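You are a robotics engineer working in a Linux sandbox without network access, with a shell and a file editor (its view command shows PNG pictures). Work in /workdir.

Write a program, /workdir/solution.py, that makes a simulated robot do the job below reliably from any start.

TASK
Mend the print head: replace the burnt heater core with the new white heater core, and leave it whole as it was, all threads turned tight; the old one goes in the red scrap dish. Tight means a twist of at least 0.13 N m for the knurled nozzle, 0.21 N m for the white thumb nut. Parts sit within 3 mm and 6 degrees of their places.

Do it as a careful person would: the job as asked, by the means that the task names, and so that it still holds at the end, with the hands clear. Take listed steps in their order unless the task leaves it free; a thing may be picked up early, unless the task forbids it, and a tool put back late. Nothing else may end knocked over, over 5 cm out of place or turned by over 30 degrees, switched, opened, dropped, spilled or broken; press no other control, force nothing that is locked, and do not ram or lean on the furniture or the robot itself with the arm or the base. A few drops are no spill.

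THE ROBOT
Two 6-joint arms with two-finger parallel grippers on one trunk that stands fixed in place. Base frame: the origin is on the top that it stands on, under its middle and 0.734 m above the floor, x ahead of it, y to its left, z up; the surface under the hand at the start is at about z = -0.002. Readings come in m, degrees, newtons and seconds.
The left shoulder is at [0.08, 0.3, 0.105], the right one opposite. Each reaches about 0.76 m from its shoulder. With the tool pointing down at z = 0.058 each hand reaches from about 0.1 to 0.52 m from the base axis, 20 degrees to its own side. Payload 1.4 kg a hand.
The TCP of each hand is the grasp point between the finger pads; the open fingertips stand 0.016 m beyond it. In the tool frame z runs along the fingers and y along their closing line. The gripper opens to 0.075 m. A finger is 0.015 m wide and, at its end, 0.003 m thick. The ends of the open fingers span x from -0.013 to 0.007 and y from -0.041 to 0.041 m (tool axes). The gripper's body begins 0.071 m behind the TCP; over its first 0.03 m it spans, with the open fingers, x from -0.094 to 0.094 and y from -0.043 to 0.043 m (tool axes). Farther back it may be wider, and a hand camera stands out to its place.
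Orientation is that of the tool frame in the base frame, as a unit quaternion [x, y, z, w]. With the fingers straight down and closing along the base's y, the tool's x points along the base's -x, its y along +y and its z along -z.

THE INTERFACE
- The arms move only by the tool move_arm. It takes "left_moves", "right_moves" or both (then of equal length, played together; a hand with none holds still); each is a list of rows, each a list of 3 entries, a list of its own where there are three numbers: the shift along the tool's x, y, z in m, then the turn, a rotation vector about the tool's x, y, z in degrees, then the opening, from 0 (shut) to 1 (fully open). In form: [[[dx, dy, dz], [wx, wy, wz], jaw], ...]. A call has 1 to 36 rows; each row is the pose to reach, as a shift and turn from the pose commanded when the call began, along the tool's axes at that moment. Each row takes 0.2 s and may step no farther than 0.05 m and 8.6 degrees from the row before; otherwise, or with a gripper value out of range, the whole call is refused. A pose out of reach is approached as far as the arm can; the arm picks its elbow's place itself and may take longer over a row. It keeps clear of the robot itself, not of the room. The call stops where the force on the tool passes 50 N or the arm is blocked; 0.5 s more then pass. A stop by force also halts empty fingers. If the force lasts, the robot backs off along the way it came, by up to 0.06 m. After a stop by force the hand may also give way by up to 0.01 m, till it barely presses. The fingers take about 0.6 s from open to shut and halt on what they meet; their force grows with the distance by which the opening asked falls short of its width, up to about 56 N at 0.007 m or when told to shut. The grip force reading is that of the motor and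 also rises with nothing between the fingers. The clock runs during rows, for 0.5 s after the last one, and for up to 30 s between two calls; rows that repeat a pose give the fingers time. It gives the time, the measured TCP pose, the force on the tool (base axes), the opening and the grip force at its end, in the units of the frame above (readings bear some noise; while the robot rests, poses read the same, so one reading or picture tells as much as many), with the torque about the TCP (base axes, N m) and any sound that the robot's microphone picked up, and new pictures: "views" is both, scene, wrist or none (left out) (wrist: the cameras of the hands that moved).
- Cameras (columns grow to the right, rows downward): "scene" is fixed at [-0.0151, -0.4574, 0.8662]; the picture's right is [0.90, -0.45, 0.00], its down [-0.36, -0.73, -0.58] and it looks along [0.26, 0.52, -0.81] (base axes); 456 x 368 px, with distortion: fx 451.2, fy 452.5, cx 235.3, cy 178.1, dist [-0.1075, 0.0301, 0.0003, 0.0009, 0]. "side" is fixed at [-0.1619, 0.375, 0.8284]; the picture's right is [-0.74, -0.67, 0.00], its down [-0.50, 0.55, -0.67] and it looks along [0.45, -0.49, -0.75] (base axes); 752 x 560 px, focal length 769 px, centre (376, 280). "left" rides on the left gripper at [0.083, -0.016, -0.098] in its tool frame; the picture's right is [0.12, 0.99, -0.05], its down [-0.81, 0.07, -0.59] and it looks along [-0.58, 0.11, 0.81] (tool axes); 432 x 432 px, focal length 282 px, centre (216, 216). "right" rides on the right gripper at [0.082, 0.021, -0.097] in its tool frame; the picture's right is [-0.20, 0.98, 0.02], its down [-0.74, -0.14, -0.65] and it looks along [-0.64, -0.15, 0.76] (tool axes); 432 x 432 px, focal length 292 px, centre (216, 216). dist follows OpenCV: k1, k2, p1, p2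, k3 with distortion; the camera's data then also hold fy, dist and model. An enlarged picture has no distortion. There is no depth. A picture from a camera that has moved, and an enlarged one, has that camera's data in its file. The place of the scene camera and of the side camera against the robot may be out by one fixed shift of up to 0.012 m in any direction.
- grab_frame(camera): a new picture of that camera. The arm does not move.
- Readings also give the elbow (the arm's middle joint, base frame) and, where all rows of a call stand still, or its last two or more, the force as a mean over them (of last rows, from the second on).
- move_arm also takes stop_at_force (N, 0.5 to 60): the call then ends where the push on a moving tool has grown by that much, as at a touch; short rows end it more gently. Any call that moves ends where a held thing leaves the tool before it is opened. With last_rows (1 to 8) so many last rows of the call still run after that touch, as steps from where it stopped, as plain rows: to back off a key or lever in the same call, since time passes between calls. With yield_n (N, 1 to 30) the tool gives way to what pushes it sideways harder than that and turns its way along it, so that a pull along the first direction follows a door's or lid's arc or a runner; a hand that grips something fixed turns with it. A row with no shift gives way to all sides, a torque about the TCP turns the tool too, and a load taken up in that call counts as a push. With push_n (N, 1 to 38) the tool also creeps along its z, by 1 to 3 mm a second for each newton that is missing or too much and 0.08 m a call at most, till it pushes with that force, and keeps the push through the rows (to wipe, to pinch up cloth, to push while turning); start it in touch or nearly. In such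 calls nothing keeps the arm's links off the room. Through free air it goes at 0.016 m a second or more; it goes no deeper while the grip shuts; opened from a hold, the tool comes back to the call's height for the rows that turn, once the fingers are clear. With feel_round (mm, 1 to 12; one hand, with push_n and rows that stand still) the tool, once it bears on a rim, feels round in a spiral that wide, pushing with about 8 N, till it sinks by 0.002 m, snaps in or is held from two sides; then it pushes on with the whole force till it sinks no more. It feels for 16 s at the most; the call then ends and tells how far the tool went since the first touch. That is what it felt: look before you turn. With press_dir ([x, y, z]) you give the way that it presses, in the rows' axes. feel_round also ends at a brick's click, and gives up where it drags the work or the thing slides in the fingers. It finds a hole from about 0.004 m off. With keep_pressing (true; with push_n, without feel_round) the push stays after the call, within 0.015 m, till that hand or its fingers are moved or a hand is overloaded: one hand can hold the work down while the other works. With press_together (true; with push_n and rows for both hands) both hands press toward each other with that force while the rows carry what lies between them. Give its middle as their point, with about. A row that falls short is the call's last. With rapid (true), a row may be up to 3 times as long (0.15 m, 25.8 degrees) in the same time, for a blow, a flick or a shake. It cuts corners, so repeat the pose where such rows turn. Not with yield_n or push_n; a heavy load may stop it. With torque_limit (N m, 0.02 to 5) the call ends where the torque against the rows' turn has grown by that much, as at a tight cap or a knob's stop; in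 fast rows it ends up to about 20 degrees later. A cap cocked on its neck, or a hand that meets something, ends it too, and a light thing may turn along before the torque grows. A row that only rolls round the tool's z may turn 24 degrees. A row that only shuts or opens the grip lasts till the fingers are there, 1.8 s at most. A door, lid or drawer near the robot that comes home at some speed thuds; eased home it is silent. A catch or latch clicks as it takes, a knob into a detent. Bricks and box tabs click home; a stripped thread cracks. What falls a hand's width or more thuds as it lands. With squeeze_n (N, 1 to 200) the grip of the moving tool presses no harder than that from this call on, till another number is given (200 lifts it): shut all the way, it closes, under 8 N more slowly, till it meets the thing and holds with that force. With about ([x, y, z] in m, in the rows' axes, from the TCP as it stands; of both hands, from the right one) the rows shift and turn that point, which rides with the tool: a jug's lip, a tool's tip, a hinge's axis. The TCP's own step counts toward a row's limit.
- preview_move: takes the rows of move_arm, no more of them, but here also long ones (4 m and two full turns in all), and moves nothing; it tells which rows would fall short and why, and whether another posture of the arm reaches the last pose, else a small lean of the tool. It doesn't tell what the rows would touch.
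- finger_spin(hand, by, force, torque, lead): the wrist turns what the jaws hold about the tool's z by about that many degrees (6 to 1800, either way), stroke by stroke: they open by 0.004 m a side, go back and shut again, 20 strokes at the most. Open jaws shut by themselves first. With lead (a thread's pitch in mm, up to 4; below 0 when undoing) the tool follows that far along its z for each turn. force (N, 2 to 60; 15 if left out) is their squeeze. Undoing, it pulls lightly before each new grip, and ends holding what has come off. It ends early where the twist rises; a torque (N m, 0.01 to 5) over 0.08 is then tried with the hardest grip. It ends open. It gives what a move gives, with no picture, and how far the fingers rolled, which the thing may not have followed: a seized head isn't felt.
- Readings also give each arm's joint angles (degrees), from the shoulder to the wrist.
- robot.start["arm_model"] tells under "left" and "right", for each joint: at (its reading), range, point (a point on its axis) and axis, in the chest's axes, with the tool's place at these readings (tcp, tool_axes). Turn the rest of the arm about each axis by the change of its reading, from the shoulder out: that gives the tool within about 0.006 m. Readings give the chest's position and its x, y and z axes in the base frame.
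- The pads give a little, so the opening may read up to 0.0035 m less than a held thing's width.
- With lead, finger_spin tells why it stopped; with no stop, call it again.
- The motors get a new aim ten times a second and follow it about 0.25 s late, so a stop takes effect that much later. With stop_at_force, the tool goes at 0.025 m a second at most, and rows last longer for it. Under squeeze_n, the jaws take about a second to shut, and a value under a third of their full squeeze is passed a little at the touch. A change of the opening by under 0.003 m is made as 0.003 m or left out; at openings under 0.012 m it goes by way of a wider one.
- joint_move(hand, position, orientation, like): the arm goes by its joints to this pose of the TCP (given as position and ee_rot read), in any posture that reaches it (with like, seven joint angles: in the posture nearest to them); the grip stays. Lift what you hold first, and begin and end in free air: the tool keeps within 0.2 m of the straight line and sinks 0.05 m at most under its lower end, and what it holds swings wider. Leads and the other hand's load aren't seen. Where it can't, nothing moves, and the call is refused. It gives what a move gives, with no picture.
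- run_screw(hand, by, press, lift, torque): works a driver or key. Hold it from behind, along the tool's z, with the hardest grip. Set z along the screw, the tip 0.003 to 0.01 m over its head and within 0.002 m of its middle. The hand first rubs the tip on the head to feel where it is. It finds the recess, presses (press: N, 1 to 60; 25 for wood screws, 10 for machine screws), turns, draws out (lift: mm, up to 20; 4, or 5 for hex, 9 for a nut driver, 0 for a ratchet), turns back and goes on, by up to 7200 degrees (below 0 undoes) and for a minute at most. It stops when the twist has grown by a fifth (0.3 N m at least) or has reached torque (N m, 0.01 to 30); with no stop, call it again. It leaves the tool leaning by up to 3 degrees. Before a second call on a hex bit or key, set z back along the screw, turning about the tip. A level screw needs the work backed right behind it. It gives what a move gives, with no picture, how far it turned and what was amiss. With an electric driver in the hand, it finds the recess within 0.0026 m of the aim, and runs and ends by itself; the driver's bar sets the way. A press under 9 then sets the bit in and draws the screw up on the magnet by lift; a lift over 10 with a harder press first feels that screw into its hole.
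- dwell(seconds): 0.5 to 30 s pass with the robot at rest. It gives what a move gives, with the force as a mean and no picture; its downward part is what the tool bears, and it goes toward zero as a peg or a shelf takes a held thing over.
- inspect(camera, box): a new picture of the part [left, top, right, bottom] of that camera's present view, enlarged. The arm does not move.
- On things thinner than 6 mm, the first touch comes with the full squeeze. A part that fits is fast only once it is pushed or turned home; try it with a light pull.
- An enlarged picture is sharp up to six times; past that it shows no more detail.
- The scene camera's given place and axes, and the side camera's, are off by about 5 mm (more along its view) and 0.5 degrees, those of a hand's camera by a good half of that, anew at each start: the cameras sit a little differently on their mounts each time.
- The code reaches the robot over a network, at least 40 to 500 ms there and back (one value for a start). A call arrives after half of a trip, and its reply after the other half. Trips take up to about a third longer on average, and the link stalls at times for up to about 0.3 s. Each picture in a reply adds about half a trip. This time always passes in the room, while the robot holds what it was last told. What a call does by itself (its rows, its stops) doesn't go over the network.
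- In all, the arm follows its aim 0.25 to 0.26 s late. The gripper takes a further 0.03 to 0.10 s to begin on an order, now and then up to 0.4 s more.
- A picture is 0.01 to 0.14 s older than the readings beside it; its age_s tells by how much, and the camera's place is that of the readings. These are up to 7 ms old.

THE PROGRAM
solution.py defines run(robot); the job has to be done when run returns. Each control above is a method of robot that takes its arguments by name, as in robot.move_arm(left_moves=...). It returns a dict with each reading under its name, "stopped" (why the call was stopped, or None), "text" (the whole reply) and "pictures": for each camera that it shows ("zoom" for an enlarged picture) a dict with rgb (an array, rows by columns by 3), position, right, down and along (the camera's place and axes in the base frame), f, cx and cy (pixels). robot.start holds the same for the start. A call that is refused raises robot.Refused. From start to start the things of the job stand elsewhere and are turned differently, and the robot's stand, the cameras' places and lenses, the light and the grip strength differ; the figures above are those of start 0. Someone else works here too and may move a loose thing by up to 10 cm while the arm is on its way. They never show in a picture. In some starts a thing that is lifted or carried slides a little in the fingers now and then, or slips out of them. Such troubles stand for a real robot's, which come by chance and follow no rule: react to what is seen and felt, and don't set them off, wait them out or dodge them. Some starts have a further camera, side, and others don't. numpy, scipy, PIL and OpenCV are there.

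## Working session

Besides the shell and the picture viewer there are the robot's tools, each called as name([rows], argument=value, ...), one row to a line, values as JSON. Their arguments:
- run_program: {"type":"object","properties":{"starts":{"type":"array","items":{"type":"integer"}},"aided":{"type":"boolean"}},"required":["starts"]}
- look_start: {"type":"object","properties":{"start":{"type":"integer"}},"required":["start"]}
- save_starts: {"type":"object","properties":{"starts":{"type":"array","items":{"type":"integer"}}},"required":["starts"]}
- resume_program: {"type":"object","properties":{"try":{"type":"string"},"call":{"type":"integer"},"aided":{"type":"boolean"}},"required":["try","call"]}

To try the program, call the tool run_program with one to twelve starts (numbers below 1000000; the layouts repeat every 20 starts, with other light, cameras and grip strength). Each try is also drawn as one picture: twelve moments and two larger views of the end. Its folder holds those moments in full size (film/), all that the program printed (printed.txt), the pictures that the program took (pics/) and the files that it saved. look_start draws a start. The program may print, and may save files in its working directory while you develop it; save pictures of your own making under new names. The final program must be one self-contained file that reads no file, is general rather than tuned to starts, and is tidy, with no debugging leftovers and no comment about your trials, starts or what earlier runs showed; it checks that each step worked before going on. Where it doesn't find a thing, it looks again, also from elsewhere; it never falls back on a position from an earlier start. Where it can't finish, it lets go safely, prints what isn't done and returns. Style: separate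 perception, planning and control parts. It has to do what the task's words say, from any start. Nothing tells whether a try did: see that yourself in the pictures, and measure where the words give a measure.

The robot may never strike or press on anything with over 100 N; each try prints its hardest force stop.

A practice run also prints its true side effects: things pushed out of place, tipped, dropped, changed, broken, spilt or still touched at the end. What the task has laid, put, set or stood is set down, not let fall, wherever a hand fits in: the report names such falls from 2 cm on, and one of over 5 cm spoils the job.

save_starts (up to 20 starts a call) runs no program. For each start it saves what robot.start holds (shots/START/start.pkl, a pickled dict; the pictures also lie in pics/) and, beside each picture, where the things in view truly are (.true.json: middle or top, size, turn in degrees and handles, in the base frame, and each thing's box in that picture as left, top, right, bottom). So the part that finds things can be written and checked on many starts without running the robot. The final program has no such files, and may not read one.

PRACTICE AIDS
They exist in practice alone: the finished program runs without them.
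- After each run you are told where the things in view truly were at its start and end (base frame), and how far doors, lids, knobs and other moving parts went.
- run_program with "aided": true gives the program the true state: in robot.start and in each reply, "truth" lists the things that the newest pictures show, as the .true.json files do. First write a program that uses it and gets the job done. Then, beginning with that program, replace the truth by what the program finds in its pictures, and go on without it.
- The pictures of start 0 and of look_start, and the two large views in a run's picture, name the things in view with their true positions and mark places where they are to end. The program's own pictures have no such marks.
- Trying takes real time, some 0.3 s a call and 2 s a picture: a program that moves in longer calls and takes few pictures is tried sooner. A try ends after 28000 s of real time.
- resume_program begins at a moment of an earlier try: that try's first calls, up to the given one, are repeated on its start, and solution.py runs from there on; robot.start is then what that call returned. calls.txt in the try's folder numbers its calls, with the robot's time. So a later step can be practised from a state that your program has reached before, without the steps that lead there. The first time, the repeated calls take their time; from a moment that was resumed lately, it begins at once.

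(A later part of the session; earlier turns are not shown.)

View /workdir/pics/b.png

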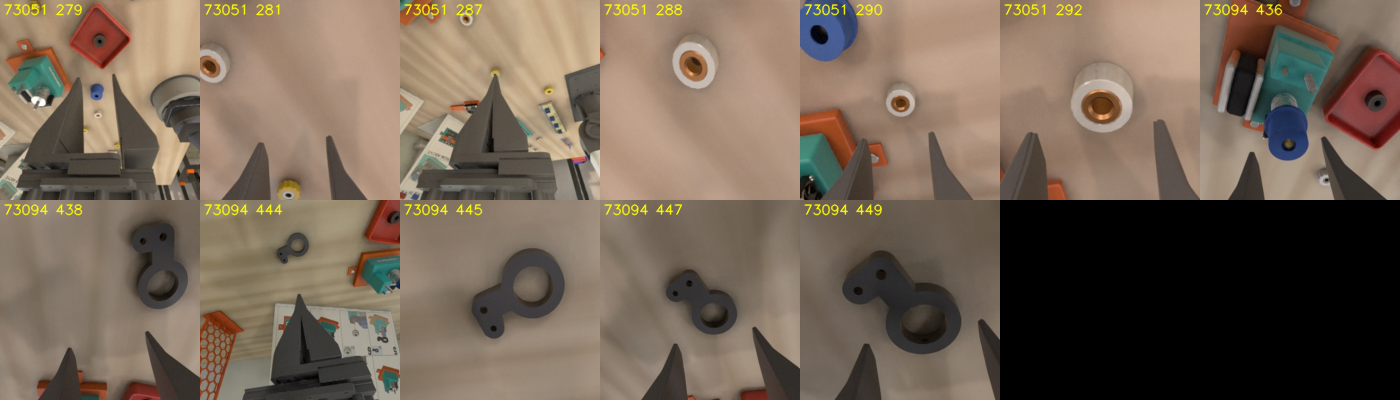

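View /workdir/pics/a.png

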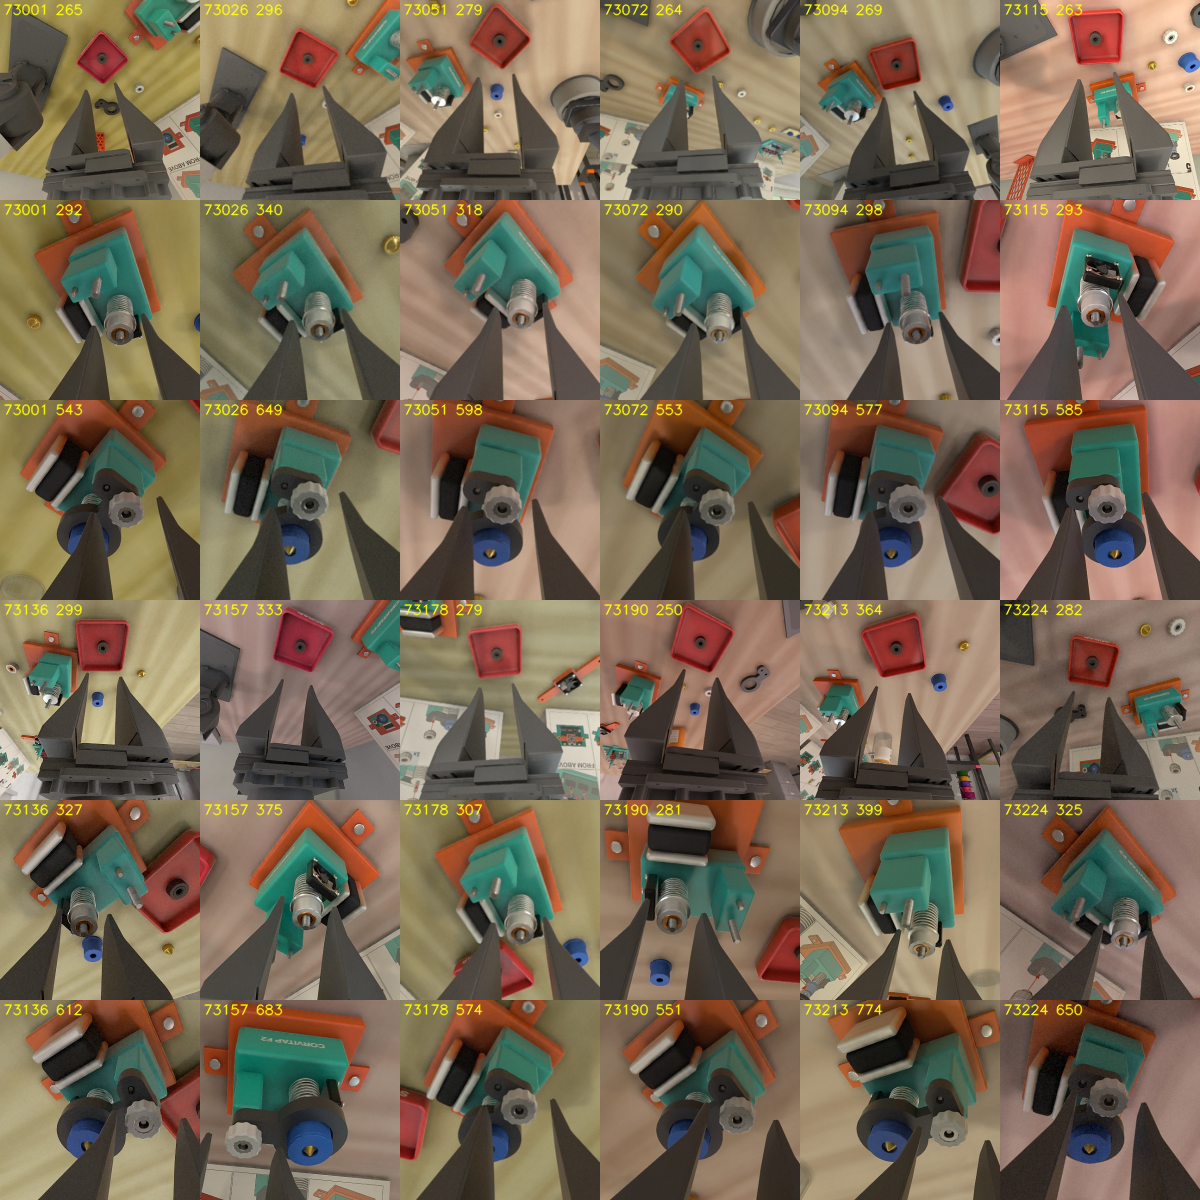

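```bash
cd /workdir && cmp solution.py runs/035_start73224/solution.py && echo same
```

```text
same
```

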